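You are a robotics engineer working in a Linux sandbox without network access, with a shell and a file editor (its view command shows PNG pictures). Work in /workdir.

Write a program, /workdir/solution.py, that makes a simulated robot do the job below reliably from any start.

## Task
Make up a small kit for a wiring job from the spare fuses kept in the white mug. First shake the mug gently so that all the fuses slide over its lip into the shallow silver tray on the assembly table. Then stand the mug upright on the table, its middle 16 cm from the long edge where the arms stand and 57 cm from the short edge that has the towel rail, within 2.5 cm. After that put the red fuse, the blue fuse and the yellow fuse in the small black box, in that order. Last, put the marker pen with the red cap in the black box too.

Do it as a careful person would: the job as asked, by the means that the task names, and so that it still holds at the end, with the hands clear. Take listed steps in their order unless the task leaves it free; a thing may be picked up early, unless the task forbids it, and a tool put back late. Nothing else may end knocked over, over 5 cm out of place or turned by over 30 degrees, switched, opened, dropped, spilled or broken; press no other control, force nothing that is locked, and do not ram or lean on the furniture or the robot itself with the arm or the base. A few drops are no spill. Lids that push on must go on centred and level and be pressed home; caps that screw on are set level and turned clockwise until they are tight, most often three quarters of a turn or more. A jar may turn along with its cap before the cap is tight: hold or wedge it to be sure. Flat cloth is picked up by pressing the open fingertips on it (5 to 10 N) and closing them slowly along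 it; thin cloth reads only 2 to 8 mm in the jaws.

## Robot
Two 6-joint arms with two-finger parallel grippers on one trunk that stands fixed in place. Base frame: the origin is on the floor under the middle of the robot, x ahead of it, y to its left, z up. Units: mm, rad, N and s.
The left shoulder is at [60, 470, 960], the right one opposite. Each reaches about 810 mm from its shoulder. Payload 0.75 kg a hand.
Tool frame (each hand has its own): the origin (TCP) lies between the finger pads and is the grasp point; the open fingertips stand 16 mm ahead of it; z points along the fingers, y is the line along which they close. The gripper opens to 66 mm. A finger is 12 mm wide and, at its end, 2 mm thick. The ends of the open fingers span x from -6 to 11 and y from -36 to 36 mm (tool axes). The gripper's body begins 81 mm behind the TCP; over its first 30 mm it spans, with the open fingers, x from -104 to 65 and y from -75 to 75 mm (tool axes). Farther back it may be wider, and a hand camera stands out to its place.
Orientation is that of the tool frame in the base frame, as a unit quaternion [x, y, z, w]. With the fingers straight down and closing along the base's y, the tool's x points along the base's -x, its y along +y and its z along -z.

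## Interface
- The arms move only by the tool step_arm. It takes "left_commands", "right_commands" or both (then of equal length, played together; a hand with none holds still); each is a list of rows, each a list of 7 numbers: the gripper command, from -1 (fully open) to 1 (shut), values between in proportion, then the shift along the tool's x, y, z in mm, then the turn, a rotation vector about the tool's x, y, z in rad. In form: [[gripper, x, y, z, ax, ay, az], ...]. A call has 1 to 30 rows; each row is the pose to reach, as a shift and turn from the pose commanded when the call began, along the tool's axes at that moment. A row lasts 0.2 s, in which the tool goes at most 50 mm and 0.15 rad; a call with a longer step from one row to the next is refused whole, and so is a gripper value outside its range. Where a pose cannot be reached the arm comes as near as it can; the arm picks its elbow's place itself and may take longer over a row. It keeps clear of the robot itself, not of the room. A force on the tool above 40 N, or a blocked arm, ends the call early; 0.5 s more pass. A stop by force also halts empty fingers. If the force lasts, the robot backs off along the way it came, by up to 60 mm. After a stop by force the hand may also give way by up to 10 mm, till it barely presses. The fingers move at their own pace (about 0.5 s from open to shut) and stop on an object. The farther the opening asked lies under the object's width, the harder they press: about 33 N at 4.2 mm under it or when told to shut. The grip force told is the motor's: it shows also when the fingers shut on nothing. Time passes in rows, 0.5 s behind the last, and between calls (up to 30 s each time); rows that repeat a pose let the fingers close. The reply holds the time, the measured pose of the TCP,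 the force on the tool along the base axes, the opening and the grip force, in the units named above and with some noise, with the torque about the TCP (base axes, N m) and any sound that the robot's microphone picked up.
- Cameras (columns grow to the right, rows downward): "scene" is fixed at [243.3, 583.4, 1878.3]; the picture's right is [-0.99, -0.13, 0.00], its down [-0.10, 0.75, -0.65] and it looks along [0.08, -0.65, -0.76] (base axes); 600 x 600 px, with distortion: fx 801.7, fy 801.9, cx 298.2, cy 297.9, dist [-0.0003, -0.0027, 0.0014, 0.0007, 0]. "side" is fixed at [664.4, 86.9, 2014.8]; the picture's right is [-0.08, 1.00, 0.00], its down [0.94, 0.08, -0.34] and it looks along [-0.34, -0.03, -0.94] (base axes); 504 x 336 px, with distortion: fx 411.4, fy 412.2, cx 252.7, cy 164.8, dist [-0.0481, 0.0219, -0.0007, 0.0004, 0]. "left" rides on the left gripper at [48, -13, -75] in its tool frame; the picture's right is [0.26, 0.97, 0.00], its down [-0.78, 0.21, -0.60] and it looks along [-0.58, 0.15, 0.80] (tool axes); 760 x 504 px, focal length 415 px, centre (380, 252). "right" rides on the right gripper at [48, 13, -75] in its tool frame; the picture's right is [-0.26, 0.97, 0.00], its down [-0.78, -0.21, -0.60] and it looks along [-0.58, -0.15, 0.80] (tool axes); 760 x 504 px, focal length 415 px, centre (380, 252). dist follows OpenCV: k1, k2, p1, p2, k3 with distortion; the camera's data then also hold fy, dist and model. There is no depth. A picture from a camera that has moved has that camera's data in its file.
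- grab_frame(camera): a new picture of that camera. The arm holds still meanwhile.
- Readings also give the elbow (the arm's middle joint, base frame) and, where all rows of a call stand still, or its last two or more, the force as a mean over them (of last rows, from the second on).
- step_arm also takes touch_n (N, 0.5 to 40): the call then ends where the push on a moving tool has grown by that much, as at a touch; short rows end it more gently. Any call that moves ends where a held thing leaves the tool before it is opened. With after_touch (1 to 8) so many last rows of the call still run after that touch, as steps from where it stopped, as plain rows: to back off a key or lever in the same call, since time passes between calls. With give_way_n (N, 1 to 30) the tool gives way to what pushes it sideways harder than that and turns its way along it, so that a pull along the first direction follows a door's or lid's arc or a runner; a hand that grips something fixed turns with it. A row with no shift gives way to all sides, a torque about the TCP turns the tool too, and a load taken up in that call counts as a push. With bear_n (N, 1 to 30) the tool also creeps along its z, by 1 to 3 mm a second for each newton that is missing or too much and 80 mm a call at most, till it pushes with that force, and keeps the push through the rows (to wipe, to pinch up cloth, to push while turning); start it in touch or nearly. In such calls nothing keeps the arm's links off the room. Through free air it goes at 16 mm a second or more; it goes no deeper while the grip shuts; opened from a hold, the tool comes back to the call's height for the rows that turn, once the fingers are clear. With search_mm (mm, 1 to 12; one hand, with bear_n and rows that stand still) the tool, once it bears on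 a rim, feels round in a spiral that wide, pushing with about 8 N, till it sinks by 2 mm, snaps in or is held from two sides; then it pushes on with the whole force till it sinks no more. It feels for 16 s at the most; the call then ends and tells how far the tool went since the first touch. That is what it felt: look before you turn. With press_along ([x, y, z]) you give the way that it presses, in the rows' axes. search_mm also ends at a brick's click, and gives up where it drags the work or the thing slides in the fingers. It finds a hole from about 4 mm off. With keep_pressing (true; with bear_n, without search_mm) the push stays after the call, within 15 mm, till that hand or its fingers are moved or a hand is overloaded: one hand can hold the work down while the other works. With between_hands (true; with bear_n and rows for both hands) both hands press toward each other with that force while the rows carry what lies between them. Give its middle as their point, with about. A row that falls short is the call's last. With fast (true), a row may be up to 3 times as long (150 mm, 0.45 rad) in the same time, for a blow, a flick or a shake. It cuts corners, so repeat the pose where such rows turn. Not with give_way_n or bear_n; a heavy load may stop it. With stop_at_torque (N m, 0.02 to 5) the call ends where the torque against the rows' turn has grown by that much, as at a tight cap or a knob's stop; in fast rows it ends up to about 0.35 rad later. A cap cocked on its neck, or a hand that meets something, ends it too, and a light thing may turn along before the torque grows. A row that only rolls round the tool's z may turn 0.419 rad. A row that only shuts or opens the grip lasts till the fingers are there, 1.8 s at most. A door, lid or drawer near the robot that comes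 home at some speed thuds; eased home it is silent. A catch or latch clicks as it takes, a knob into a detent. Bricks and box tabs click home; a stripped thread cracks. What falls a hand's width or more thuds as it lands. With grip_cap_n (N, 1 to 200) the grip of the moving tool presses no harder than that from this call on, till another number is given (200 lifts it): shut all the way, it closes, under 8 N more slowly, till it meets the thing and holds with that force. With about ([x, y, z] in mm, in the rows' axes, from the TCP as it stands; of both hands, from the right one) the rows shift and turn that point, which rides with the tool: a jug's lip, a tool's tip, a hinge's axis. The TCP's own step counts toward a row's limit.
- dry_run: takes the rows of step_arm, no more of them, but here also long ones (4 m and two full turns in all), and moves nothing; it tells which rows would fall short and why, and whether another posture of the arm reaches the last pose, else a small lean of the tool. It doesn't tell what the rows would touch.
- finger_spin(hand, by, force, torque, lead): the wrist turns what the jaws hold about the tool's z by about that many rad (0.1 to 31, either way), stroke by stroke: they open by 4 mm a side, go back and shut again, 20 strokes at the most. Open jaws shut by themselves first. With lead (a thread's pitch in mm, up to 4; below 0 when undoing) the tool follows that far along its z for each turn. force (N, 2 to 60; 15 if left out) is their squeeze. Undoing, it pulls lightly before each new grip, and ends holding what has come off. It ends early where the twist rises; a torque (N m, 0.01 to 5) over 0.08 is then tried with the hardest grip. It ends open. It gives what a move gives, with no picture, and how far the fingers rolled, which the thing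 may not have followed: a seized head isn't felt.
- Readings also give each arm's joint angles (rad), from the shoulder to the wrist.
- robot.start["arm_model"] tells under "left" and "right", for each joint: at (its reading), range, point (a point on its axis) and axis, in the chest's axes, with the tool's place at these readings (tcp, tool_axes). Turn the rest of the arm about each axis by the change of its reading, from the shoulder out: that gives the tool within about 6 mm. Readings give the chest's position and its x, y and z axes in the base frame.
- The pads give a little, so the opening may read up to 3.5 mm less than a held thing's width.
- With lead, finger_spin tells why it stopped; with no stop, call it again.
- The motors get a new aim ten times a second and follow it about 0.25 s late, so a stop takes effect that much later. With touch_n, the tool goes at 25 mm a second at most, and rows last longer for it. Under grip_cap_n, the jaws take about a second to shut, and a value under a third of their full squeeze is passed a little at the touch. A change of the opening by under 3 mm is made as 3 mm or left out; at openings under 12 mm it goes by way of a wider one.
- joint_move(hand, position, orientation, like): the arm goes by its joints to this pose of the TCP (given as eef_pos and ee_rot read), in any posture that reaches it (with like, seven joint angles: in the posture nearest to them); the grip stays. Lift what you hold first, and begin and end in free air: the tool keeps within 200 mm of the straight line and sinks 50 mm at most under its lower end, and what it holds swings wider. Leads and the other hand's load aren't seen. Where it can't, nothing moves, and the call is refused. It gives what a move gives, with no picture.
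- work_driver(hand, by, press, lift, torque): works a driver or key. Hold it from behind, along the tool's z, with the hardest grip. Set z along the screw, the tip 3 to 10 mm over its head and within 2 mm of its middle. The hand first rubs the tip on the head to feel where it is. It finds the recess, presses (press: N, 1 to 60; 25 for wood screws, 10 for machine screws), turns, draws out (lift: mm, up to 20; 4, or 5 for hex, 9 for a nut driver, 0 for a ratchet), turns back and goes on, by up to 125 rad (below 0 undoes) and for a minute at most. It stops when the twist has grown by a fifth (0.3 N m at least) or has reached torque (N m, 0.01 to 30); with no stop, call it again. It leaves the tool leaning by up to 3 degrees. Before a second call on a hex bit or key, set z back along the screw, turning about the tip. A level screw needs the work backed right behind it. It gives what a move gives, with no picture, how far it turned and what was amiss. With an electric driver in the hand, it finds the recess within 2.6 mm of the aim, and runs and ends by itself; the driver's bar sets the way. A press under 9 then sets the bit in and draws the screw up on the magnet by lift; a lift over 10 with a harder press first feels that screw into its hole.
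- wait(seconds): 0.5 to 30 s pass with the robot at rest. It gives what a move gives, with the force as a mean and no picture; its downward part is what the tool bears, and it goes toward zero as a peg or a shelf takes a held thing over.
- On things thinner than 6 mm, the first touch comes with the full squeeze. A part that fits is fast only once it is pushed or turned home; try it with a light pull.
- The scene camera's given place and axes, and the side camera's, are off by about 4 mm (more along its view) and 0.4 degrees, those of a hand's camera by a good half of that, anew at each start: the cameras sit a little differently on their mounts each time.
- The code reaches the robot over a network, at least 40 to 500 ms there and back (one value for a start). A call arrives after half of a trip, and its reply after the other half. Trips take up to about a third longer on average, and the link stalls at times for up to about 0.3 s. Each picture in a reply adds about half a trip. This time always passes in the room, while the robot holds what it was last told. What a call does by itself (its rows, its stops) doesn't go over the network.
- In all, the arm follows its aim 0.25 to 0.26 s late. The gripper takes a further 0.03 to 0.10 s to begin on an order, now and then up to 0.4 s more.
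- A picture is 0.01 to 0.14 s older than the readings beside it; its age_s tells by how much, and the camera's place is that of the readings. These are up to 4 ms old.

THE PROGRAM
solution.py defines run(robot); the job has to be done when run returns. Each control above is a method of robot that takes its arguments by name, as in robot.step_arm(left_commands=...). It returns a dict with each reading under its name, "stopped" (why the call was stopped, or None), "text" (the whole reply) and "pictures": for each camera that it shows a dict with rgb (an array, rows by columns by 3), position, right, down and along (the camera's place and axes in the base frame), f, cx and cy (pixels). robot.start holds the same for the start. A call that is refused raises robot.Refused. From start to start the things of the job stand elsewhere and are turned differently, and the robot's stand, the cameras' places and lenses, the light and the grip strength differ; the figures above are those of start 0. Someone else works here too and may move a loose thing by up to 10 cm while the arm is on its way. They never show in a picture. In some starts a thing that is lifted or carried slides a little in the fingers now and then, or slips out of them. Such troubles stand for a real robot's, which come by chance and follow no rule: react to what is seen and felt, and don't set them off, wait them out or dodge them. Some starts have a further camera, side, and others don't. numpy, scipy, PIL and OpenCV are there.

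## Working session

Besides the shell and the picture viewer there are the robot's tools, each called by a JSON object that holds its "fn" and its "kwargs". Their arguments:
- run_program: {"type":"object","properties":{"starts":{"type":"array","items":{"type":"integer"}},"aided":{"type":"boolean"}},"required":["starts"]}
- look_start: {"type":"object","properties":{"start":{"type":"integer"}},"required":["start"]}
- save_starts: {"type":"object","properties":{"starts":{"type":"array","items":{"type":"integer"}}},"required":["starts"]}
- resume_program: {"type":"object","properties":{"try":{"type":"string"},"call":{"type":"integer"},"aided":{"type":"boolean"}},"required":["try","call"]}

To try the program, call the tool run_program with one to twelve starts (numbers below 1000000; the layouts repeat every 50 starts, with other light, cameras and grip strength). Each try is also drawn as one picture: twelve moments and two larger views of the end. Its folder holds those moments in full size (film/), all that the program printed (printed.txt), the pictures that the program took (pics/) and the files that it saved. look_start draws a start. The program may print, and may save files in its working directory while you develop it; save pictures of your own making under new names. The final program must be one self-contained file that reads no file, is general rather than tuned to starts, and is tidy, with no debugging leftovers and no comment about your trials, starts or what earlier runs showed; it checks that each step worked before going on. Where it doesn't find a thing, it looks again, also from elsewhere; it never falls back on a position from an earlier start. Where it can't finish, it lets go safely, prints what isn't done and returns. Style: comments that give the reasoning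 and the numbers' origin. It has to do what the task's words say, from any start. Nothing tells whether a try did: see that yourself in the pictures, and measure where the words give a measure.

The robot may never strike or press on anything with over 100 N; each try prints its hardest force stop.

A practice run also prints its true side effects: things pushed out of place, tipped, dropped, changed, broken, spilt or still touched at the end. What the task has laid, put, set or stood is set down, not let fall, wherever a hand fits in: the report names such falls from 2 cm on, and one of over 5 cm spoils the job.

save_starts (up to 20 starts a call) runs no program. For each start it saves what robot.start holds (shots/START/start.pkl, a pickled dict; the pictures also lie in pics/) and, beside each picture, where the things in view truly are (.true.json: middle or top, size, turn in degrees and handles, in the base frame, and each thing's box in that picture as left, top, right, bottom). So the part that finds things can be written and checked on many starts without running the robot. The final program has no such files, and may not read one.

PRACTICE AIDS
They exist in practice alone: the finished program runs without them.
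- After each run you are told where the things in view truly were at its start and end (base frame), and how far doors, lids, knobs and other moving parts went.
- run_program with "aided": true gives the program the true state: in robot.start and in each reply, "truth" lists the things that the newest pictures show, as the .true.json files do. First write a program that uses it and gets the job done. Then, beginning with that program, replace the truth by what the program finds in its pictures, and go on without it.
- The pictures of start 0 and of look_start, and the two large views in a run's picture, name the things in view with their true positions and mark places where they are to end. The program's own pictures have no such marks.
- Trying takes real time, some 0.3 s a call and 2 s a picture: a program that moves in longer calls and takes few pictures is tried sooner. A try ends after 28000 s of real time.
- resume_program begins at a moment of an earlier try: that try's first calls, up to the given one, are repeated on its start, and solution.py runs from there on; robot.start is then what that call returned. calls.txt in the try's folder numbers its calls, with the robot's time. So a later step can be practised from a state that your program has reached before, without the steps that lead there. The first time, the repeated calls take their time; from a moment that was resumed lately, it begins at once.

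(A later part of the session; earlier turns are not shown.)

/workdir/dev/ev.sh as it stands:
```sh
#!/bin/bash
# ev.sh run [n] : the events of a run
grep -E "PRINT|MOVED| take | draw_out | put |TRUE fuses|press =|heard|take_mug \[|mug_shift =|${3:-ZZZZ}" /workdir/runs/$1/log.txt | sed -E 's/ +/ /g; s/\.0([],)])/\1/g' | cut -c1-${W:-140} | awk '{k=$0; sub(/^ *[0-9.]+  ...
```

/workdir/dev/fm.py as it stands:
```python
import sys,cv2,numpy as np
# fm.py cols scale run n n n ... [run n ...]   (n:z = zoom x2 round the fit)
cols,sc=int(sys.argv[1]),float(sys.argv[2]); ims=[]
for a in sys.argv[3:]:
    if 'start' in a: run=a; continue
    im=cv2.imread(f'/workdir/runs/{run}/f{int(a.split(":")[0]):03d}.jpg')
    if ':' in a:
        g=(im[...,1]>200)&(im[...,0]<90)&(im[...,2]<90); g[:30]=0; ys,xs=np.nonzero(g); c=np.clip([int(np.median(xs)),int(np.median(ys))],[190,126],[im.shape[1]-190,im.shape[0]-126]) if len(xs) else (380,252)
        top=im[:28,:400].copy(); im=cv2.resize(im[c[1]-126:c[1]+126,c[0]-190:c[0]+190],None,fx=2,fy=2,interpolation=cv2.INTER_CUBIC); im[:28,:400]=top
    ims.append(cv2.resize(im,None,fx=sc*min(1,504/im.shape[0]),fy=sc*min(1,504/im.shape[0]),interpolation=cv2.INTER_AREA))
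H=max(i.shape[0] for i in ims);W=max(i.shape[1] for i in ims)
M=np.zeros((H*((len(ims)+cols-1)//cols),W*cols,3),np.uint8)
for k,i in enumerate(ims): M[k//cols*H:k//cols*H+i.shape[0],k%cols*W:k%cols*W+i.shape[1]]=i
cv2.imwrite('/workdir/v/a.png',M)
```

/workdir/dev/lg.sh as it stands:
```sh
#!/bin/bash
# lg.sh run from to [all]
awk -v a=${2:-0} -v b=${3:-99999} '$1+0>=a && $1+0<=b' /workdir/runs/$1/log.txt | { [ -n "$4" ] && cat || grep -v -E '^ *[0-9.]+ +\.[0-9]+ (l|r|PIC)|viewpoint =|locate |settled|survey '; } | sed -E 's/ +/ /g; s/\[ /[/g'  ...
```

```bash
cd /workdir && W=230 dev/lg.sh 030_start60 42 200 | grep -v -E "handle =|mug_cost|pour =|LOAD" | head -60; W=150 dev/ev.sh 030_start60 100 "find_lost" | tail -32
```

```text
 42.0 press = 0.4 | off [-1.4 0.3 0.1]
 47.0 MOVED tray [452.0, -9.0, 935.0] 94.0 -> [393.0, -58.0, 935.0] 96.0 0
 47.0 check_grip left _
 47.0 #12 refine mug [425.3 124.4 969.4] h -174 tilt [-3.8 4.2] q 0.75 seen 0.17 ERR [-0.6 -1.6 3.9] yaw 0.0 ttilt 6 0.6s
 47.0 swing_mug left [467.2 137.5 0.1 0. 0. ] 12
 49.2 take_mug = left 
 49.2 swing_mug left [428.9 -20.9 0.8 0.2 1.5] 12
 54.5 #13 tray_stays False seen 0.58 drop 0.70 true mug [398.0, -63.0, 1045.0] 85 read [398.9 -64.3 1045.4] fuses [[374.0, -87.0, 1010.0], [380.0, -66.0, 1013.0]]
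 54.5 PRINT Setback: the tray seems to have been moved
 54.5 recover 
 57.7 pour 
 57.7 set_mug_down left
 57.7 swing_mug left [467.2 137.5 0.1 0. 0. ] 12
 62.9 check_grip left _
 62.9 #14 refine mug [426.3 126.4 978.9] h -171 tilt [1.3 0.1] q 0.80 seen 0.17 ERR [-2.5 -2.6 -0.6] yaw -0.5 ttilt 7 0.8s
 81.6 press = 7.8 | off [1.1 -2. 7.8]
 88.4 mug_shift 
 92.2 #15 search mug [431.9 129.8 920. ] h 198 tilt [0. 0.] q 0.71 seen 0.90 ERR [-3.2 2. 0.5] yaw 0.1 ttilt 0 1.1s
 92.2 #16 search tray [393.7 -58.1 920. ] h 95 tilt [0. 0.] q 0.70 seen 0.77 ERR [0.7 -0.1 0. ] yaw -0.8 ttilt 0 0.5s
 92.2 mug_shift = [-3.3 2.3 0. ] 
 92.2 take_mug [-3.3 2.3 0. ]
 100.3 #17 search mug [436.9 135.5 915.7] h 204 tilt [0.1 0.9] q 0.85 seen 0.87 ERR [1.9 7.6 -3.8] yaw 6.0 ttilt 0 1.2s
 100.3 steer left mug Plan(1.8 at [370.4 107.8 971.7] h -66 p 30 open 30) 80 40
 107.9 #18 refine mug [435.7 123.9 920.9] h 203 tilt [-3. 2.7] q 0.83 seen 0.54 ERR [0.6 -4. 1.4] yaw 5.3 ttilt 0 0.8s
 111.3 #19 refine mug [435.7 124. 923.4] h 201 tilt [-3. 2.5] q 0.84 seen 0.33 ERR [0.7 -3.8 3.9] yaw 3.5 ttilt 0 0.5s
 111.3 steer = [368.1 99.3 979.4] [] 
 119.4 press = 0.2 | off [0.1 -0.5 1.2]
 124.4 check_grip left _
 124.4 #20 refine mug [433.8 124.3 969.5] h -156 tilt [-6.9 6.2] q 0.87 seen 0.18 ERR [-0.5 1.5 5. ] yaw 0.2 ttilt 6 0.9s
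 124.4 swing_mug left [464.8 146.4 0.4 0. 0. ] 12
 127.1 take_mug = left 
 127.1 swing_mug left [362.6 -62.4 0.5 0.2 1.5] 12
 132.2 #21 tray_stays True seen 0.51 drop -0.02 true mug [327.0, -101.0, 1046.0] 82 read [325.8 -97.7 1046.9] fuses [[300.0, -117.0, 1010.0], [309.0, -99.0, 1013.0]]
 132.2 swing_mug left [365.1 -90.3 0.5 0.2 1.7] 4
 136.1 #22 tray_stays True seen 0.35 drop -0.03 true mug [337.0, -123.0, 1028.0] 97 read [336.2 -119.6 1029.3] fuses [[302.0, -142.0, 1000.0], [311.0, -124.0, 1000.0]]
 136.1 swing_mug left [362.6 -62.4 0.5 0.2 1.9] 4
 141.1 #23 tray_stays True seen 0.37 drop -0.02 true mug [346.0, -90.0, 1029.0] 105 read [346.6 -86.1 1031.7] fuses [[323.0, -96.0, 997.0], [352.0, -78.0, 982.0]]
 141.1 swing_mug left [365.1 -90.3 0.5 0.2 2. ] 4
 145.4 #24 tray_stays True seen 0.26 drop -0.05 true mug [350.0, -115.0, 1046.0] 112 read [349.9 -111.1 1048.9] fuses [[383.0, -93.0, 931.0], [484.0, 5.0, 939.0], [393.0, -32.0, 928.0]]
 145.4 swing_mug left [362.6 -62.4 0.5 0.2 2.1] 4
 150.8 #25 tray_stays True seen 0.36 drop -0.02 true mug [364.0, -78.0, 1031.0] 121 read [365.7 -72.9 1034.8] fuses [[383.0, -94.0, 928.0], [492.0, 16.0, 934.0], [393.0, -32.0, 928.0]]
 150.8 swing_mug left [365.1 -90.3 0.5 0.2 2.3] 4
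 155.4 pour 
 155.4 set_mug_down left
 155.4 swing_mug left [362.6 -62.4 0.5 0.2 1.5] 12
 158.2 swing_mug left [464.8 146.4 0.4 0. 0. ] 12
 163.2 check_grip left _
 163.2 #26 refine mug [432.9 126.7 981.3] h -158 tilt [-2.1 0.8] q 0.91 seen 0.18 ERR [-1.9 2.9 -4.2] yaw 1.3 ttilt 8 0.7s
 179.5 press = 5.7 | off [1.9 -0.7 5.7]
 190.3 fuses_in tray
 193.5 #27 search tray [395.9 -55.9 919.1] h 95 tilt [-0.5 0.6] q 0.93 seen 0.74 ERR [2.9 2.1 -0.9] yaw -0.5 ttilt 0 0.5s
 193.5 #28 find_fuse red fuse [382.3 -96.2 928.4] h 311 tilt [0.9 0.1] q 0.95 seen 0.84 ERR [3.8 1.8 0.4] yaw 0.2 ttilt 180 2.5s
 193.5 find_fuse blue fuse None
 193.5 #29 find_fuse yellow fuse [400.8 -29. 933. ] h 128 tilt [-1.1 1.2] q 0.92 seen 0.84 ERR [3.1 -0.7 5.1] yaw 0.1 ttilt 180 2.6s
 193.5 fuses_in = red fuse yellow fuse 
 193.5 TRUE fuses [([383.0, -94.0, 928.0], -49.0, 180), ([492.0, 16.0, 934.0], 40.0, 90), ([393.0, -32.0, 928.0], 128.0, 180)]
 193.5 mug_shift 
 244.9 MOVED mug [423, 115, 967] -135.0 -> [432, 103, 967] -116.0 0
 255.3 mug_shift = [-9.6 10.1 0. ] 
 255.3 take_mug [-9.6 10.1 0. ]
 283.4 press = 2.0 | off [-5. 0.4 -0.4]
 340.9 press = 7.6 | off [-0.5 -1.3 7.4]
 363.9 mug_shift = [ 1.5 -0.2 0. ] 
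 371.8 take right red fuse Plan(0.2 at [383.1 -97.7 941.1] h 41 p 90 open 45)
 397.5 press = 2.5 | off [1.2 1.1 7.4]
 404.2 put right box
 429.0 press = 6.2 | off [1.9 0.5 6.5]
 440.6 TRUE fuses [([448, -275, 928], -33, 180), ([492, 16, 934], 40, 90), ([393, -32, 928], 128, 180)]
 449.8 find_lost blue fuse
 454.7 take right blue fuse Plan(3.4 at [491.1 14. 939.9] h 32 p 50 open 32)
 469.6 take right blue fuse Plan(1.4 at [478.8 8.9 949.4] h 40 p 60 open 32)
 487.6 press = 1.1 | off [0.1 0.6 1.1]
 495.4 put right box
 522.8 press = 4.9 | off [1.4 1. 5.2]
 538.7 MOVED box [441, -285, 947] 124.0 -> [446, -280, 947] 125.0 0
 538.7 TRUE fuses [([454, -269, 928], -32, 180), ([433, -294, 938], -147, 90), ([393, -32, 928], 128, 180)]
 552.8 take right yellow fuse Plan(0.3 at [399.9 -28.2 939.7] h 38 p 70 open 45)
 575.6 press = 2.7 | off [1.9 0.4 5.2]
 582.8 put right box
 613.6 press = 4.1 | off [ 2.4 -1.1 4.3]
 627.2 TRUE fuses [([454, -269, 928], -32, 180), ([433, -294, 938], -62, 90), ([469, -305, 928], -138, 180)]
 650.9 take right pen Plan(0.3 at [295.3 17.2 939.6] h 86 p 80 open 34)
 671.1 press = 1.6 | off [-1.1 0.7 4. ]
 677.9 put right box
 705.3 press = -5.8 | off [-0.2 -2.8 -4.9]
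 718.2 TRUE fuses [([452, -266, 928], -32, 180), ([416, -297, 928], -30, 180), ([469, -304, 928], -138, 180)]
 731.0 mug_shift = [ 1.5 -0.3 0. ] 
 736.1 PRINT All done.
 736.1 PRINT RESULT mug axis [-1.9 0.6] cpu 169
```

```bash
cd /workdir && W=200 dev/lg.sh 030_start49 40 96 all | grep -v -E "handle =|mug_cost"; W=200 dev/lg.sh 030_start36 132 260 all | grep -v -E "handle =|mug_cost|PIC" | head -90
```

```text
 40.4 .21 r 4 [360.4 45.6 986.9] F [-10. -12. 1.] w 30.0 0.1 J [43 155 64] 
 41.6 .22 r 3 [359.9 49.9 986.6] F [-11. -12. 0.] w 30.0 0.0 J [45 153 65] 
 43.1 .23 r 4 [359.7 55.7 982. ] F [-9. -14. 1.] w 30.0 0.1 J [47 151 64] 
 44.3 .24 r 3 [360.4 61.8 978.2] F [-9. -13. 2.] w 30.0 0.0 J [48 150 63] 
 45.5 .25 r 3 [360.3 68.5 975. ] F [-8. -11. 2.] w 30.0 0.0 J [50 148 61] 
 46.8 .26 r 3 [358.8 73.2 972.4] F [-12. -12. 0.] w 30.0 0.2 J [52 146 61] 
 46.8 press = 0.4 | off [-1.2 -0.2 0.4]
 48.4 .27 r 4 [359.4 74. 974.2] F [-9. -10. 1.] w 12.9 20.7 J [52 145 62] 
 52.1 .28 r 15 [357.8 73.3 1019.4] F [0. 2. -12.] w 10.4 20.7 J [47 136 69] 
 52.1 .29 PIC right
 52.1 check_grip right _
 52.1 #12 refine mug [431.1 74.5 960.5] h 179 tilt [6.5 10.8] q 0.81 seen 0.23 ERR [4.1 -4.8 6. ] yaw -2.2 ttilt 12 0.6s
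 52.1 LOAD mug [409.1 76.8 998.4] tilt 12.6 true(last pic) {'centre': [408.0, 79.0, 1002.0], 'tilt': 12, 'yaw': -179.0}
 52.1 swing_mug right [474.7 68.6 -0. 0. 0. ] 12
 54.5 .30 r 4 [360.6 71.1 1034.4] F [3. 1. -10.] w 10.4 20.9 J [44 130 68] 
 54.5 LOAD mug [414.8 73.7 1022.6] tilt 0.4 true(last pic) {'centre': [408.0, 79.0, 1002.0], 'tilt': 12, 'yaw': -179.0}
 54.5 take_mug = right 
 54.5 LOAD mug [414.8 73.7 1022.6] tilt 0.4 true(last pic) {'centre': [408.0, 79.0, 1002.0], 'tilt': 12, 'yaw': -179.0}
 54.5 pour = [] 3.3 
 54.5 swing_mug right [413.2 -44.1 -0.7 0.2 1.5] 12
 59.1 .31 r 18 [363.5 -17.9 1078.7] F [13. 14. -7.] w 10.4 21.2 J [24 187 92] 
 59.1 LOAD mug [367.7 -5.6 1024.7] tilt 82.9 true(last pic) {'centre': [408.0, 79.0, 1002.0], 'tilt': 12, 'yaw': -179.0}
 59.1 .32 PIC scene
 59.1 #13 tray_stays True seen 0.38 drop -0.07 true mug [371.0, -4.0, 1035.0] 81 read [367.7 -5.6 1024.7] fuses [[338.0, 3.0, 1005.0], [362.0, 14.0, 1002.0]]
 59.1 swing_mug right [439. -55.1 -0.7 0.2 1.7] 4
 64.2 .33 r 20 [410.3 -49.9 1083.6] F [-7. -6. -0.] w 10.1 20.9 J [35 183 116] 
 64.2 LOAD mug [404.5 -28. 1032.9] tilt 97.9 true(last pic) {'centre': [371.0, -4.0, 1035.0], 'tilt': 81, 'yaw': -161.0}
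 64.2 .34 PIC scene
 64.2 #14 tray_stays True seen 0.25 drop -0.05 true mug [408.0, -28.0, 1043.0] 95 read [404.5 -28. 1032.9] fuses [[375.0, -8.0, 1015.0], [396.0, -7.0, 1016.0]]
 64.2 swing_mug right [413.2 -44.1 -0.7 0.2 1.9] 4
 68.3 .35 r 15 [392.5 -43.6 1074.1] F [10. 8. -6.] w 10.1 21.2 J [36 190 121] 
 68.3 LOAD mug [380.7 -18.2 1026.2] tilt 105.8 true(last pic) {'centre': [408.0, -28.0, 1043.0], 'tilt': 95, 'yaw': -99.0}
 68.3 .36 PIC scene
 68.3 #15 tray_stays True seen 0.30 drop 0.01 true mug [385.0, -19.0, 1037.0] 103 read [380.7 -18.2 1026.2] fuses [[367.0, -13.0, 1005.0], [395.0, -10.0, 993.0]]
 68.3 swing_mug right [439. -55.1 -0.7 0.2 2. ] 4
 73.2 .37 r 19 [436.3 -70.1 1078.5] F [-13. -6. 1.] w 10.1 21.1 J [43 182 131] 
 73.2 LOAD mug [420.2 -39.8 1034.9] tilt 114.0 true(last pic) {'centre': [385.0, -19.0, 1037.0], 'tilt': 103, 'yaw': -76.0}
 73.2 .38 PIC scene
 73.2 #16 tray_stays True seen 0.20 drop 0.00 true mug [425.0, -42.0, 1045.0] 110 read [420.2 -39.8 1034.9] fuses [[418.0, -43.0, 1009.0], [440.0, -33.0, 997.0]]
 73.2 swing_mug right [413.2 -44.1 -0.7 0.2 2.1] 4
 76.3 .39 r 10 [423.5 -68.4 1075.8] F [9. 6. 4.] w 10.1 20.7 J [44 188 137] ['the right forearm leant on something, up to 11 N']
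 76.3 LOAD mug [402.7 -34.8 1036.8] tilt 121.8 true(last pic) {'centre': [425.0, -42.0, 1045.0], 'tilt': 110, 'yaw': -68.0}
 76.3 .40 PIC scene
 76.3 #17 tray_stays True seen 0.24 drop 0.02 true mug [407.0, -37.0, 1047.0] 118 read [402.7 -34.8 1036.8] fuses [[480.0, -100.0, 928.0], [468.0, -40.0, 928.0], [433.0, -20.0, 928.0]]
 76.3 swing_mug right [439. -55.1 -0.7 0.2 2.3] 4
 80.2 .41 r 14 [449.8 -86.6 1094. ] F [-8. -1. 13.] w 10.1 20.3 J [48 182 145] ['the right forearm leant on something, up to 24 N']
 80.2 LOAD mug [426. -49. 1060.7] tilt 129.1 true(last pic) {'centre': [407.0, -37.0, 1047.0], 'tilt': 118, 'yaw': -61.0}
 80.2 pour = False 
 80.2 pour 
 80.2 set_mug_down right
 80.2 swing_mug right [413.2 -44.1 -0.7 0.2 1.5] 12
 83.9 .42 r 15 [369.9 -22.4 1050.6] F [3. 0. -13.] w 10.1 21.6 J [29 189 94] ['the right forearm leant on something, up to 37 N', 'hardest press of base, trunk or arm so far: 37 N']
 83.9 LOAD mug [370.9 -11.8 996.1] tilt 84.4 true(last pic) {'centre': [407.0, -37.0, 1047.0], 'tilt': 118, 'yaw': -61.0}
 83.9 swing_mug right [474.7 68.6 -0. 0. 0. ] 12
 88.7 .43 r 21 [354.9 72.9 1041.8] F [2. 2. 4.] w 10.1 21.0 J [43 130 68] ['hardest press of base, trunk or arm so far: 37 N']
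 88.7 LOAD mug [409.1 76. 1030.3] tilt 0.6 true(last pic) {'centre': [407.0, -37.0, 1047.0], 'tilt': 118, 'yaw': -61.0}
 88.7 MOVED box [413.0, -328.0, 947.0] -114.0 -> [427.0, -335.0, 947.0] -111.0 0
 88.7 .44 PIC right
 88.7 check_grip right _
 88.7 #18 refine mug [428.8 76.5 983. ] h -180 tilt [0.3 1.5] q 0.80 seen 0.22 ERR [1.8 1.5 -1.5] yaw 0.4 ttilt 12 0.6s
 88.7 LOAD mug [409.5 76.5 1029.1] tilt 1.5 true(last pic) {'centre': [408.0, 75.0, 1032.0], 'tilt': 12, 'yaw': -180.0}
 91.6 .45 r 6 [359.8 72.1 1004.1] F [2. 2. 5.] w 10.1 21.2 J [44 142 53] ['hardest press of base, trunk or arm so far: 37 N']
 92.8 .46 r 3 [358.7 72.3 999.7] F [3. -0. 3.] w 10.1 21.1 J [45 144 52] ['hardest press of base, trunk or arm so far: 37 N']
 94.3 .47 r 4 [357.2 72. 991.2] F [3. 2. 4.] w 10.1 21.0 J [46 145 52] ['hardest press of base, trunk or arm so far: 37 N']
 95.5 .48 r 3 [357.7 71.9 982.9] F [-2. -5. 1.] w 10.1 20.7 J [47 146 51] ['hardest press of base, trunk or arm so far: 37 N']
 132.1 .62 r 15 [302. -467.2 1157.1] F [12. 2. 8.] w 65.9 0.0 J [-34 159 189] 
 132.1 #23 search mug [377.8 168.4 920. ] h 180 tilt [0. 0.] q 0.80 seen 0.86 ERR [-11.2 -1.6 0.5] yaw -2.7 ttilt 0 1.2s
 132.1 #24 search tray [383.6 5.3 920. ] h 102 tilt [0. 0.] q 0.94 seen 0.73 ERR [-11.4 0.3 0. ] yaw 0.2 ttilt 0 0.6s
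 132.1 mug_shift = [-7.7 10.3 0. ] 
 132.1 take_mug [-7.7 10.3 0. ]
 132.1 locate left mug
 132.1 viewpoint = Plan(0.0 at [289.8 229.8 1054. ] h -43 p 72 open 66) 
 137.3 .64 l 10 [288.1 228.1 1059.4] F [2. -1. 6.] w 34.4 0.1 J [-30 192 120] 
 138.9 .65 l 4 [288.1 228. 1059. ] F [0. 1. 5.] w 65.9 0.1 J [-30 192 119] 
 138.9 #25 search mug [384. 163.8 920.4] h 183 tilt [-2.4 -3.4] q 0.80 seen 0.90 ERR [-5. -6.2 0.9] yaw -0.5 ttilt 0 1.1s
 138.9 steer left mug Plan(0.0 at [312. 162.3 976.4] h -87 p 30 open 30) 80 40
 143.7 .67 l 11 [308.2 244.4 1023.7] F [0. -0. 6.] w 65.9 0.0 J [-26 232 112] 
 145.8 .68 l 4 [308.5 244.9 1023.4] F [0. -2. 5.] w 30.0 0.1 J [-26 232 112] 
 147.2 .69 l 3 [307.5 231.5 1015.5] F [-7. 4. 1.] w 30.0 0.0 J [-23 232 108] 
 147.2 #26 refine mug [387.3 174.2 918.5] h 181 tilt [-0.6 -1.5] q 0.91 seen 0.40 ERR [-1.6 4.2 -1. ] yaw -1.6 ttilt 0 0.7s
 150.2 .71 l 6 [316.1 208.6 997.5] F [-10. 5. 0.] w 30.0 0.1 J [-14 230 100] 
 150.2 #27 refine mug [386.4 173. 918.3] h 180 tilt [-1. -1.7] q 0.86 seen 0.37 ERR [-2.6 3. -1.2] yaw -2.5 ttilt 0 0.6s
 150.2 steer = [314.4 174.2 974.3] [] 
 152.5 .73 l 3 [316.5 204.3 991.4] F [-8. 4. 1.] w 30.0 0.2 J [-11 230 100] 
 153.8 .74 l 3 [312.8 197.1 989.4] F [-7. 6. 0.] w 30.0 0.0 J [-11 230 98] 
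 155.1 .75 l 3 [313.9 192.2 982.6] F [-6. 4. 2.] w 30.0 0.0 J [-8 230 96] 
 156.3 .76 l 3 [313.9 186.9 980.7] F [-8. 6. 1.] w 30.0 0.1 J [-7 230 94] 
 157.6 .77 l 3 [313.2 180.4 977.7] F [-10. 8. 0.] w 30.0 0.2 J [-6 230 93] 
 158.9 .78 l 3 [314.1 173.7 974.5] F [-9. 8. 2.] w 29.8 0.2 J [-4 229 91] 
 158.9 press = -0.3 | off [-0.3 -0.5 0.2]
 160.5 .79 l 4 [315.2 172.6 976.3] F [-8. 4. 1.] w 12.4 33.0 J [-4 228 91] 
 163.8 .80 l 13 [315.4 174.8 1026.3] F [1. -1. -13.] w 10.1 32.7 J [-14 218 97] 
 163.8 check_grip left _
 163.8 #28 refine mug [381.4 178.6 965.6] h -183 tilt [3.1 -0.1] q 0.80 seen 0.25 ERR [-3.5 6.3 8.1] yaw -7.1 ttilt 13 0.7s
 163.8 LOAD mug [362.5 180.3 1013.4] tilt 3.1 true(last pic) {'centre': [366.0, 171.0, 1005.0], 'tilt': 13, 'yaw': -176.0}
 163.8 swing_mug left [409. 179.1 0. 0. 0. ] 12
 166.4 .82 l 4 [312.5 174.5 1038.4] F [12. -8. -3.] w 10.3 32.8 J [-19 222 94] 
 166.4 LOAD mug [359.1 182. 1024.7] tilt 0.5 true(last pic) {'centre': [366.0, 171.0, 1005.0], 'tilt': 13, 'yaw': -176.0}
 166.4 take_mug = left 
 166.4 LOAD mug [359.1 182. 1024.7] tilt 0.5 true(last pic) {'centre': [366.0, 171.0, 1005.0], 'tilt': 13, 'yaw': -176.0}
 166.4 stand_mug = False 
 166.4 stand_mug 
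 166.4 set_mug_down left
 166.4 check_grip left _
 166.4 #29 refine mug [378.1 183.4 977.6] h -181 tilt [-1.6 0.4] q 0.69 seen 0.25 ERR [-4.7 9.1 9.1] yaw -7.8 ttilt 14 0.6s
 166.4 LOAD mug [359. 183.3 1024.5] tilt 1.6 true(last pic) {'centre': [364.0, 172.0, 1016.0], 'tilt': 14, 'yaw': -173.0}
 169.5 .84 l 6 [313.8 173.2 1014.2] F [2. 1. 4.] w 10.3 32.9 J [-16 228 86] 
 170.8 .85 l 3 [313.8 173.1 1007.3] F [-2. 3. 1.] w 10.3 33.3 J [-15 229 85] 
 172.1 .86 l 3 [312.8 172.8 1003. ] F [1. 1. 4.] w 10.3 33.1 J [-14 230 85] 
 173.5 .87 l 4 [313.2 173.2 995.8] F [1. -1. 4.] w 10.3 33.4 J [-12 231 84] 
 174.8 .88 l 3 [313.7 173. 993.2] F [-0. 2. 5.] w 10.1 33.1 J [-11 233 85] 
 176.3 .89 l 4 [312.5 170.4 989.5] F [-2. 2. 10.] w 10.3 33.1 J [-10 233 84] 
 177.3 .90 l 2 [312.2 170. 988.1] F [-1. 0. 10.] w 10.3 32.9 J [-10 233 84] 
 179.0 .91 l 5 [311.3 171.8 978.3] F [-1. -2. 11.] w 11.5 33.3 J [-8 234 84] 
 180.3 .92 l 3 [312.4 172.1 976.2] F [-6. -0. 16.] w 11.8 33.0 J [-8 234 84] 
 181.3 .93 l 2 [312.9 172.1 976. ] F [-5. -0. 19.] w 11.8 32.9 J [-7 234 84] 
 182.4 .94 l 2 [314.3 171.9 975.6] F [-7. -0. 20.] w 11.8 32.8 J [-7 235 84] 
 184.5 .95 l 7 [315.4 172.9 976.8] F [-5. -2. 1.] w 11.8 33.0 J [-7 234 85] 
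 184.5 press = 4.2 | off [2.2 -0.2 5.4]
 186.3 .96 l 6 [316.3 173.9 976.7] F [-6. -0. -0.] w 12.6 5.8 J [-7 234 84] 
 188.0 .97 l 4 [317.5 175. 975.6] F [-1. 0. -1.] w 33.4 0.0 J [-7 234 84] 
 191.1 .98 l 12 [309.1 243.7 1007.5] F [11. -6. -3.] w 33.6 0.0 J [-23 238 108] 
 191.1 mug_shift 
 191.1 survey mug tray
 194.9 .99 l 16 [300.9 471. 1160.5] F [2. -1. -8.] w 33.6 0.1 J [-34 158 189] 
 194.9 #30 search mug [381.2 170.7 920. ] h 183 tilt [0. 0.] q 0.78 seen 0.86 ERR [-10.8 -0.9 0.5] yaw -1.6 ttilt 0 1.5s
 194.9 #31 search tray [383.6 5.3 920. ] h 102 tilt [0. 0.] q 0.94 seen 0.73 ERR [-11.4 0.3 0. ] yaw 0.1 ttilt 0 0.8s
 194.9 mug_shift = [-11.2 8. 0. ] 
 194.9 take_mug [-11.2 8. 0. ]
 194.9 locate left mug
 194.9 viewpoint = Plan(0.0 at [292.7 231.3 1054. ] h -43 p 72 open 66) 
 200.6 .101 l 10 [290.9 229.8 1057.9] F [1. -0. 7.] w 33.6 0.2 J [-29 192 119] 
 202.2 .102 l 4 [291.1 229.8 1055.5] F [-3. 4. -2.] w 65.5 0.1 J [-29 192 119] 
 202.2 #32 search mug [387.8 166.1 921.1] h 186 tilt [-2.7 -2.9] q 0.82 seen 0.90 ERR [-4.1 -5.5 1.6] yaw 1.1 ttilt 0 0.9s
 202.2 steer left mug Plan(0.0 at [316. 160.2 977.1] h -84 p 30 open 30) 80 40
 206.6 .104 l 11 [307. 242.2 1027.6] F [8. -2. 2.] w 65.5 0.1 J [-30 235 106] 
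 208.2 .105 l 4 [307. 242.5 1026.2] F [10. -3. 0.] w 29.6 0.1 J [-30 235 106] 
 209.7 .106 l 4 [308.1 228.5 1018.1] F [2. 3. 7.] w 29.6 0.0 J [-26 235 100] 
 209.7 #33 refine mug [390.3 176.8 918.8] h 185 tilt [-1. -1.6] q 0.91 seen 0.39 ERR [-1.7 5.2 -0.7] yaw 0.1 ttilt 0 0.8s
 212.8 .108 l 6 [316.5 206.1 995.3] F [-10. 7. 0.] w 29.6 0.0 J [-16 233 94] 
 212.8 #34 refine mug [389.7 175.5 918.3] h 184 tilt [-1.2 -1.5] q 0.90 seen 0.37 ERR [-2.2 3.8 -1.2] yaw -0.8 ttilt 0 0.8s
 212.8 steer = [317.8 172. 974.3] [] 
 215.4 .110 l 3 [317.2 201.8 990.9] F [-9. 4. 1.] w 29.6 0.2 J [-14 233 93] 
 216.7 .111 l 3 [315.1 194.1 988.3] F [-5. 5. 3.] w 29.6 0.1 J [-13 233 91] 
 218.0 .112 l 3 [315.8 188.8 983.2] F [-7. 6. 2.] w 29.6 0.0 J [-11 233 89] 
 219.2 .113 l 3 [316.3 184.3 980.3] F [-9. 7. 1.] w 29.6 0.0 J [-9 232 88] 
 220.7 .114 l 3 [317.7 177.8 978.1] F [-10. 7. -0.] w 29.6 0.0 J [-7 231 86] 
 222.0 .115 l 3 [316.9 171.9 972.9] F [-10. 8. 1.] w 29.4 0.0 J [-6 231 84] 
 222.0 press = -0.7 | off [-0.9 -0.1 -1.4]
 223.7 .116 l 4 [318.8 170.3 976.3] F [-4. 4. 4.] w 12.6 32.2 J [-6 230 85] 
 226.9 .117 l 13 [317.7 172.2 1026.5] F [1. -2. -13.] w 10.1 32.9 J [-16 220 90] 
 226.9 check_grip left _
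 226.9 #35 refine mug [383.6 179.6 969.6] h -177 tilt [2. 4.4] q 0.73 seen 0.25 ERR [-4.4 8. 11.1] yaw -2.3 ttilt 14 0.9s
 226.9 LOAD mug [363.7 179.2 1013.8] tilt 4.8 true(last pic) {'centre': [369.0, 170.0, 1006.0], 'tilt': 14, 'yaw': -175.0}
 226.9 swing_mug left [408.9 181.6 0.1 0. 0. ] 12
```

```bash
cd /workdir && grep -l -E "leant|leaned|struck|rammed" runs/0[12]*/log.txt runs/03*/log.txt; grep -h -o -E "\['[^]]*\]" runs/02[3-9]*/log.txt runs/03*/log.txt | sed -E 's/[0-9]+/N/g' | sort | uniq -c | sort -rn | head -20; python dev/fm.py 2 0.9 030_start36 27 28 29 35
```

```text
runs/030_start49/log.txt
    409 ['stops so far: N, the hardest at N N']
    188 ['hardest press of base, trunk or arm so far: N N']
      2 ['the right forearm leant on something, up to N N']
      2 ['heard: thud, thud']
      1 ['the right forearm leant on something, up to N N', 'hardest press of base, trunk or arm so far: N N']
      1 ['heard: thud']
```

View /workdir/v/a.png

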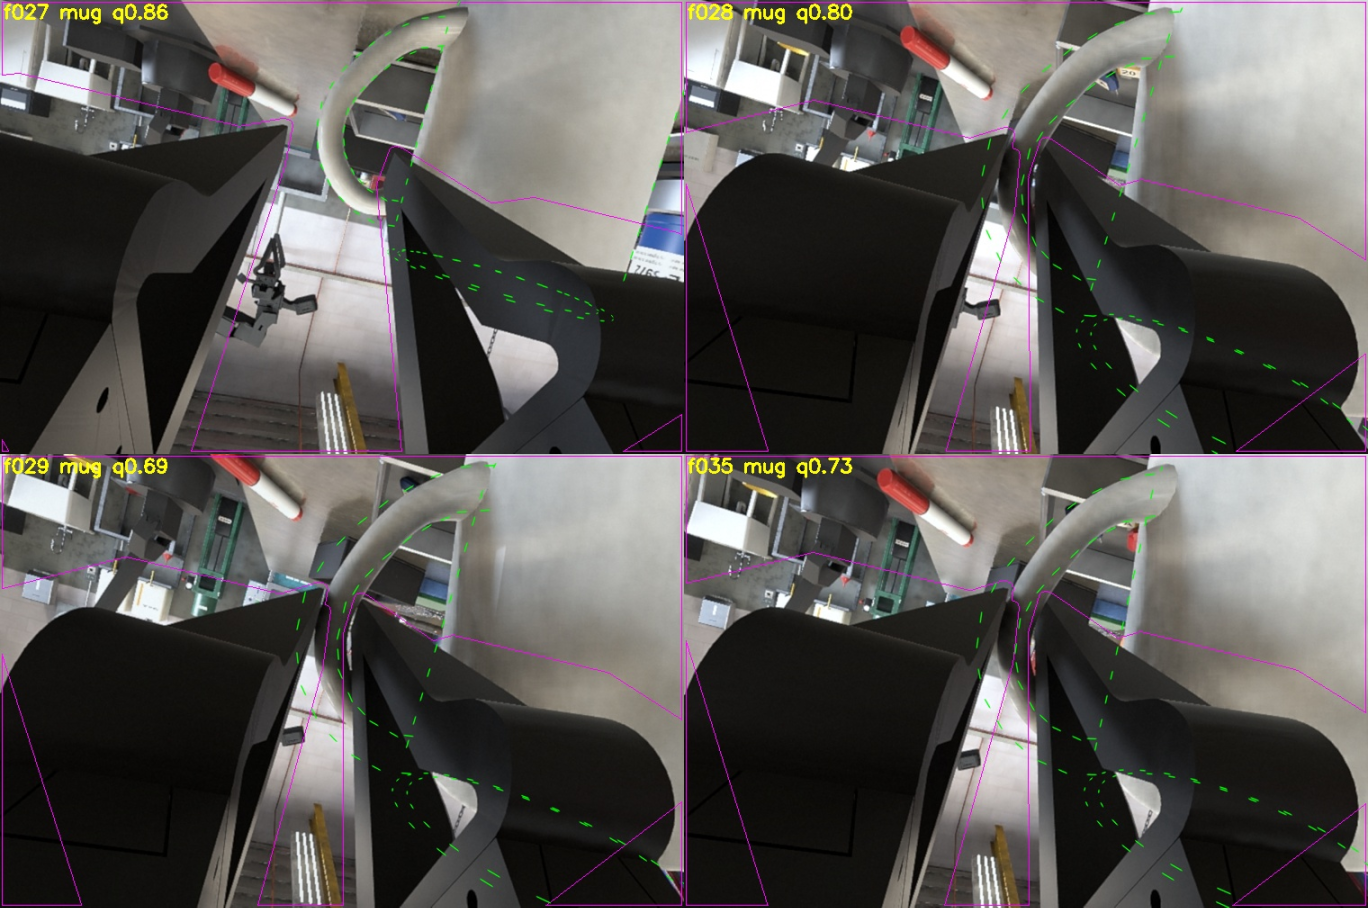

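```bash
cd /workdir && wc -l src/*.py && cat src/50_plans.py
```

```text
   19 src/00_head.py
  100 src/10_geometry.py
  335 src/20_vision.py
   86 src/30_model.py
  206 src/40_arm.py
  176 src/50_plans.py
  552 src/60_job.py
 1474 total


# ---------------------------------------------------------------------------------- planning

# A pose of the tool, and how it is reached: along the tool's own axis, which keeps the goal in the
# camera's view, and straight down for the last `rise` mm.
Plan = namedtuple("Plan", "cost place axes opening rise")
RISE = 20.0

# Ways to hold loose things: the line to close along, the middle of the hold, its width and its cost.
HOLDS = {**dict.fromkeys(FUSES, [((1, 0, 0), (0, 0, 0), 29, 0), ((0, 1, 0), (0, BLADE / 2, 0), 32, 0.7),
                                 ((0, 0, 1), (0, 0, 0), 16, 0)]),    # 8 mm thick, and it may lean
         "pen": [((0, 1, 0), (0, 0, 0), 18, 0)]}
WIDTHS = {**dict.fromkeys(FUSES, (29, 32, 8)), "pen": (17,)}
PAD = np.array([3.2, 0.0, 12.0])              # the middle of the last 8 mm of the pads (tool frame)


def way_back(axes, rise, distance):
    """The shift from a planned pose to where the tool is this far before it."""
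    up = np.interp(distance, (0, rise, 5 * rise), (0, rise, 0))
    return up * UP - (distance - up) * axes[..., 2]


class Planner:
    """Chooses poses and paths for an arm among these solids. After a setback, `variety` adds random
    costs, so that the next go differs from the last."""

    def __init__(self, arm, solids, variety=0.0):
        self.arm, self.solids, self.variety = arm, solids, variety

    def cheapest(self, places, axes, cost, opening, rise=RISE, stops=(0, 8, 20, 45, 80), room=0.0):
        """The best of these poses, counting the worst that is met at the stops on the way to them.
        A hand that leans on its back brings its housing down, by more if it is truly tilted."""
        points, stops = self.arm.points(opening, spare=22), [places + way_back(axes, rise, stop) for stop in stops]
        cost = cost + self.variety * RANDOM.random(len(places))
        cost = cost + np.max([strain(self.arm.joints(stop, axes)) for stop in stops], axis=0)
        best = Plan(np.inf, *[None] * 4)
        for few in np.array_split(np.argsort(cost), len(cost) // 300 + 1):
            if cost[few[0]] >= best.cost:
                break
            total = cost[few] + np.max([crowding(self.solids, points, stop[few], axes[few], room) for stop in stops], axis=0)
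            i = few[total.argmin()]
            best = min(best, Plan(total.min(), places[i], axes[i], opening, rise), key=lambda plan: plan.cost)
        return best

    def path_cost(self, joints, room):
        """The cost of each path in [path, step, joint]."""
        steps = joints.reshape(-1, 6)
        cost = strain(steps) + crowding(self.solids, self.arm.points(self.arm.width), *self.arm.poses(steps), room)
        cost = cost.reshape(joints.shape[:2])
        return cost.max(axis=1) + 3 * cost.mean(axis=1)

    def route(self, place, axes):
        """A path in joint angles to a pose, lifted from the shoulder as far as things are in the way."""
        share, rises = np.linspace(0, 1, 25)[:, None], np.array([0, 0.07, 0.15, 0.25, 0.4])
        path = self.arm.at + share ** 2 * (3 - 2 * share) * (self.arm.joints(place, axes) - self.arm.at)
        paths = path + np.multiply.outer(rises, np.sin(np.pi * share) * [0, -1, 0, 0, 0, 0])
        return paths[np.argmin(self.path_cost(paths, 15) + 4 * rises), 1:]

    def viewpoint(self, target, distance, slant):
        """A pose that shows the target over the fingertips, seen at about `slant` from the vertical."""
        ray = np.array([0, -0.2, 0.98]) @ self.arm.eye_axes
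        turn, pitch, spin = grid(range(-90, 91, 15), range(30, 121, 6), range(-90, 91, 30)).T * DEGREE
        axes = tool_axes(heading_of(target - self.arm.shoulder) + turn, pitch) @ rot(np.outer(spin, UP))
        eyes = target - distance * axes @ ray
        cost = ((np.arccos(-(axes @ ray)[:, 2]) - slant) / 0.25) ** 2 + turn ** 2 + spin ** 2
        return self.cheapest(eyes - axes @ self.arm.eye, axes, cost, OPEN, stops=[0], room=25)

    def grasp(self, name, fit):
        """Fingertips astride a fuse or the pen, as deep as its underside. A leaning tool reaches
        farther; tight jaws, a skew or a hold off the middle get past walls and neighbours."""
        (centre, frame), plans = pose_of(name, fit), []
        itself = [solid._replace(margin=3, weight=5) for solid in solids_of(name, centre, frame)]
        approach = Planner(self.arm, self.solids + itself, self.variety)
        bottom = (centre + outline(name) @ frame.T)[:, 2].min()
        for line_of_hold, middle, width, price in HOLDS[name]:
            closing, middle = frame @ line_of_hold, centre + frame @ middle
            slope = np.arcsin(closing[2])
            if abs(slope) > 50 * DEGREE:
                continue
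            flip, skew, lean, slide, follow = grid((-90, 90), range(-42, 43, 7), range(-50, 51, 10), (-5, 0, 5),
                                                   (0, 1) if abs(slope) > 0.1 else [0]).T
            heading = heading_of(closing) + (flip + skew) * DEGREE
            axes = (rot(np.outer(follow * slope, flat(heading_of(closing) - np.pi / 2)))
                    @ tool_axes(heading, (90 - lean) * DEGREE))
            places = middle + slide[:, None] * flat(heading) - axes @ PAD
            tips = (axes[:, 2] @ finger_corners(width, [0]).reshape(-1, 3).T).min(axis=1)
            places[:, 2] = max(bottom, middle[2] - abs(closing[2]) * width / 2 - 8) - tips
            cost = price + (skew / 12) ** 2 + (lean / 35) ** 2 + (slide / 7) ** 2 + ((1 - follow) * slope / 0.25) ** 2
            jaws = grid((-2.5, 9), np.linspace(-1, 1, 11) * (width / 2 + 4), (8, 14))
            cost += np.maximum(crowding(self.solids, jaws, places, axes) - 5, 0)    # what else lies between would come along
            plans += [approach.cheapest(places, axes, cost + tight, width + 2 * clearance)
                      for clearance, tight in ((12, 0.5), (8, 0), (4, 1))]
        return min(plans, key=lambda plan: plan.cost)

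    def fingertip(self, fit, shift):
        """Shut fingertips on top of a fuse, once it lies flat, where they can draw it along by `shift`."""
        turn, lean, x, y = grid(range(-90, 91, 15), range(0, 46, 5), (-7, 0, 7), (-5, 0, 5)).T
        axes = tool_axes(heading_of(fit.place - self.arm.shoulder) + turn * DEGREE, (90 - lean) * DEGREE)
        tips = fit.place + np.c_[x, y, 0 * x] @ fit.axes.T
        tips[:, 2] = fit.place[2] + (outline("red fuse") @ fit.axes[2]).min() + FUSE_BODY[2]
        places = tips - axes @ (7, 0, 16)
        cost = (lean / 35) ** 2 + (x / 10) ** 2 + (y / 7) ** 2 + 15 * ramp(lean, 38, 48)    # from 45 degrees they slide off
        cost += crowding(self.solids, self.arm.points(0), places + shift, axes) + strain(self.arm.joints(places + shift + RISE * UP, axes))
        return self.cheapest(places, axes, cost, 0, room=3)

    def wall(self, tray, shift):
        """Fingertips astride a wall of the tray, where they can slide it by `shift`."""
        quarter, share, flip, lean = grid(range(0, 360, 90), np.linspace(-0.7, 0.7, 8), (-90, 90), range(0, 51, 10)).T
        rim = (flat(quarter * DEGREE) + share[:, None] * flat((quarter + 90) * DEGREE)) * (TRAY_SIZE - WALL) / 2
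        axes = tool_axes(tray.heading + (quarter + flip) * DEGREE, (90 - lean) * DEGREE)
        places = tray.place + rim @ rot(tray.heading * UP).T + (TRAY_SIZE[2] - 12) * UP - axes @ PAD
        cost = (lean / 35) ** 2 + share ** 2 + strain(self.arm.joints(places + shift, axes))
        return self.cheapest(places, axes, cost, 22, rise=30)

    def drop(self, name, fit, toward):
        """A pose that lays what is held on the floor of the tray or the box, rather near `toward`."""
        arm, floor = self.arm, fit.place + FLOOR * UP
        if arm.held == "pen":    # longer than the box: 42 degrees leave it 5 mm to each wall
            turn, dip = grid((-138, -42, 42, 138), range(-12, 13, 4)).T
            places, axes = arm.holding_at(floor, rot(np.outer(fit.heading + turn * DEGREE, UP)) @ rot(np.outer(dip * DEGREE, [0, 1, 0])))
            cost, floor = (dip / 5) ** 2, floor + 12 * UP    # just clear of the fuses that lie flat
        else:
            x, y, turn, lean = grid(range(-36, 37, 9), range(-36, 37, 9), range(-105, 106, 15), range(0, 61, 15)).T
            axes = tool_axes(heading_of(floor - arm.shoulder) + turn * DEGREE, (90 - lean) * DEGREE)
            spots = floor + np.c_[x, y, 0 * x] @ rot(fit.heading * UP).T
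            places = spots - axes @ arm.grip[0]
            cost = 8 * (1 - (axes @ arm.grip[1])[:, 2, 2] ** 2) + length(spots - toward) / 40
            cost += 100 * (gap(room_in(name, fit), spots + 50 * UP) > -20)
        lowest = np.vstack([arm.load_points(), finger_corners(arm.width, [0]).reshape(-1, 3)])
        places[:, 2] = floor[2] - (axes[:, 2] @ lowest.T).min(axis=1)
        cost += 0.2 * length(arm.joints(places, axes) - arm.at)
        return self.cheapest(places, axes, cost, arm.width + 8, 200, room=0 if arm.held == "pen" else 7)

    def handle(self, mug):
        """One finger through the mug's handle and one outside it, so that the lip stays free and a
        mug that slides still hangs on a finger."""
        side, pitch = grid((-90, 90), (24, 30, 38, 46)).T * DEGREE
        axes = tool_axes(mug.heading + side, pitch)
        # This height leaves the wedge of the inner finger as much room above as below: 7 mm, or 4 if steep.
        places = mug.place + 72 * flat(mug.heading) + np.outer(60 - pitch / DEGREE / 6, UP) - 2 * axes[..., 2]
        return self.cheapest(places, axes, (pitch / DEGREE - 30) ** 2 / 60, 30, rise=0)

    def pour(self, stance, tray):
        """The stances from which to shake the mug over the tray, coming from `stance`.

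        The lip hangs 35 mm short of the tray's middle, since the fuses slide on by about as much,
        and goes to and fro along the tray, so that they don't land in a heap.
        """
        way, spin = grid(stance[2] / DEGREE + np.arange(-120, 121, 10), range(-30, 31, 10)).T * DEGREE
        lips = tray.place - 35 * flat(way)
        stances = np.stack([np.c_[(lips + (-1) ** i * 14 * flat(tray.heading))[:, :2], way, spin, np.full(len(way), tilt)]
                            for i, tilt in enumerate(SHAKE_TILTS)], axis=1)
        path = np.concatenate([np.linspace(stance, stances[:, 0], 10, axis=1), stances[:, 1:]], axis=1)
        joints = self.arm.joints(*self.arm.holding_at(*mug_poses(path.reshape(-1, 5)))).reshape(len(way), -1, 6)
        cost = (self.path_cost(joints, 0) + 20 * (abs(np.diff(joints, axis=1)).max(axis=(1, 2)) > 0.8)
                + (spin / 0.4) ** 2 + 2 * np.sin(way - tray.heading) ** 2
                + 9 * ramp(joints[..., 2].min(axis=1), 1.2, 0.6) ** 2)    # the load adds to the friction
        return stances[cost.argmin()], cost.min()


# The mug's wall is level at 90 degrees, and by 130 even a fuse that doesn't hop slides down it.
SHAKE_TILTS = np.array([84, 98, 106, 114, 122, 130]) * DEGREE


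def mug_poses(stances):
    """Poses of the mug for stances, which are rows of: x and y of the lip's lowest point, the heading
    to pour along, the handle's turn from the top, and the tilt. The mug stays just over the tray's rim."""
    x, y, way, spin, tilt = np.transpose(stances)
    axes = tool_axes(way, tilt - np.pi / 2)
    height = TABLE + TRAY_SIZE[2] + 15 + MUG_HEIGHT * np.maximum(np.cos(tilt), 0) + 15 * ramp(tilt, 1.6, 1.2)
    return np.c_[x, y, height] - axes @ (MUG_RADIUS, 0, MUG_HEIGHT), axes @ rot(np.outer(np.pi + spin, UP))


def upright_stance(place, heading):
    return np.r_[(place - MUG_RADIUS * flat(heading))[:2], wrap(heading - np.pi), 0, 0]
```

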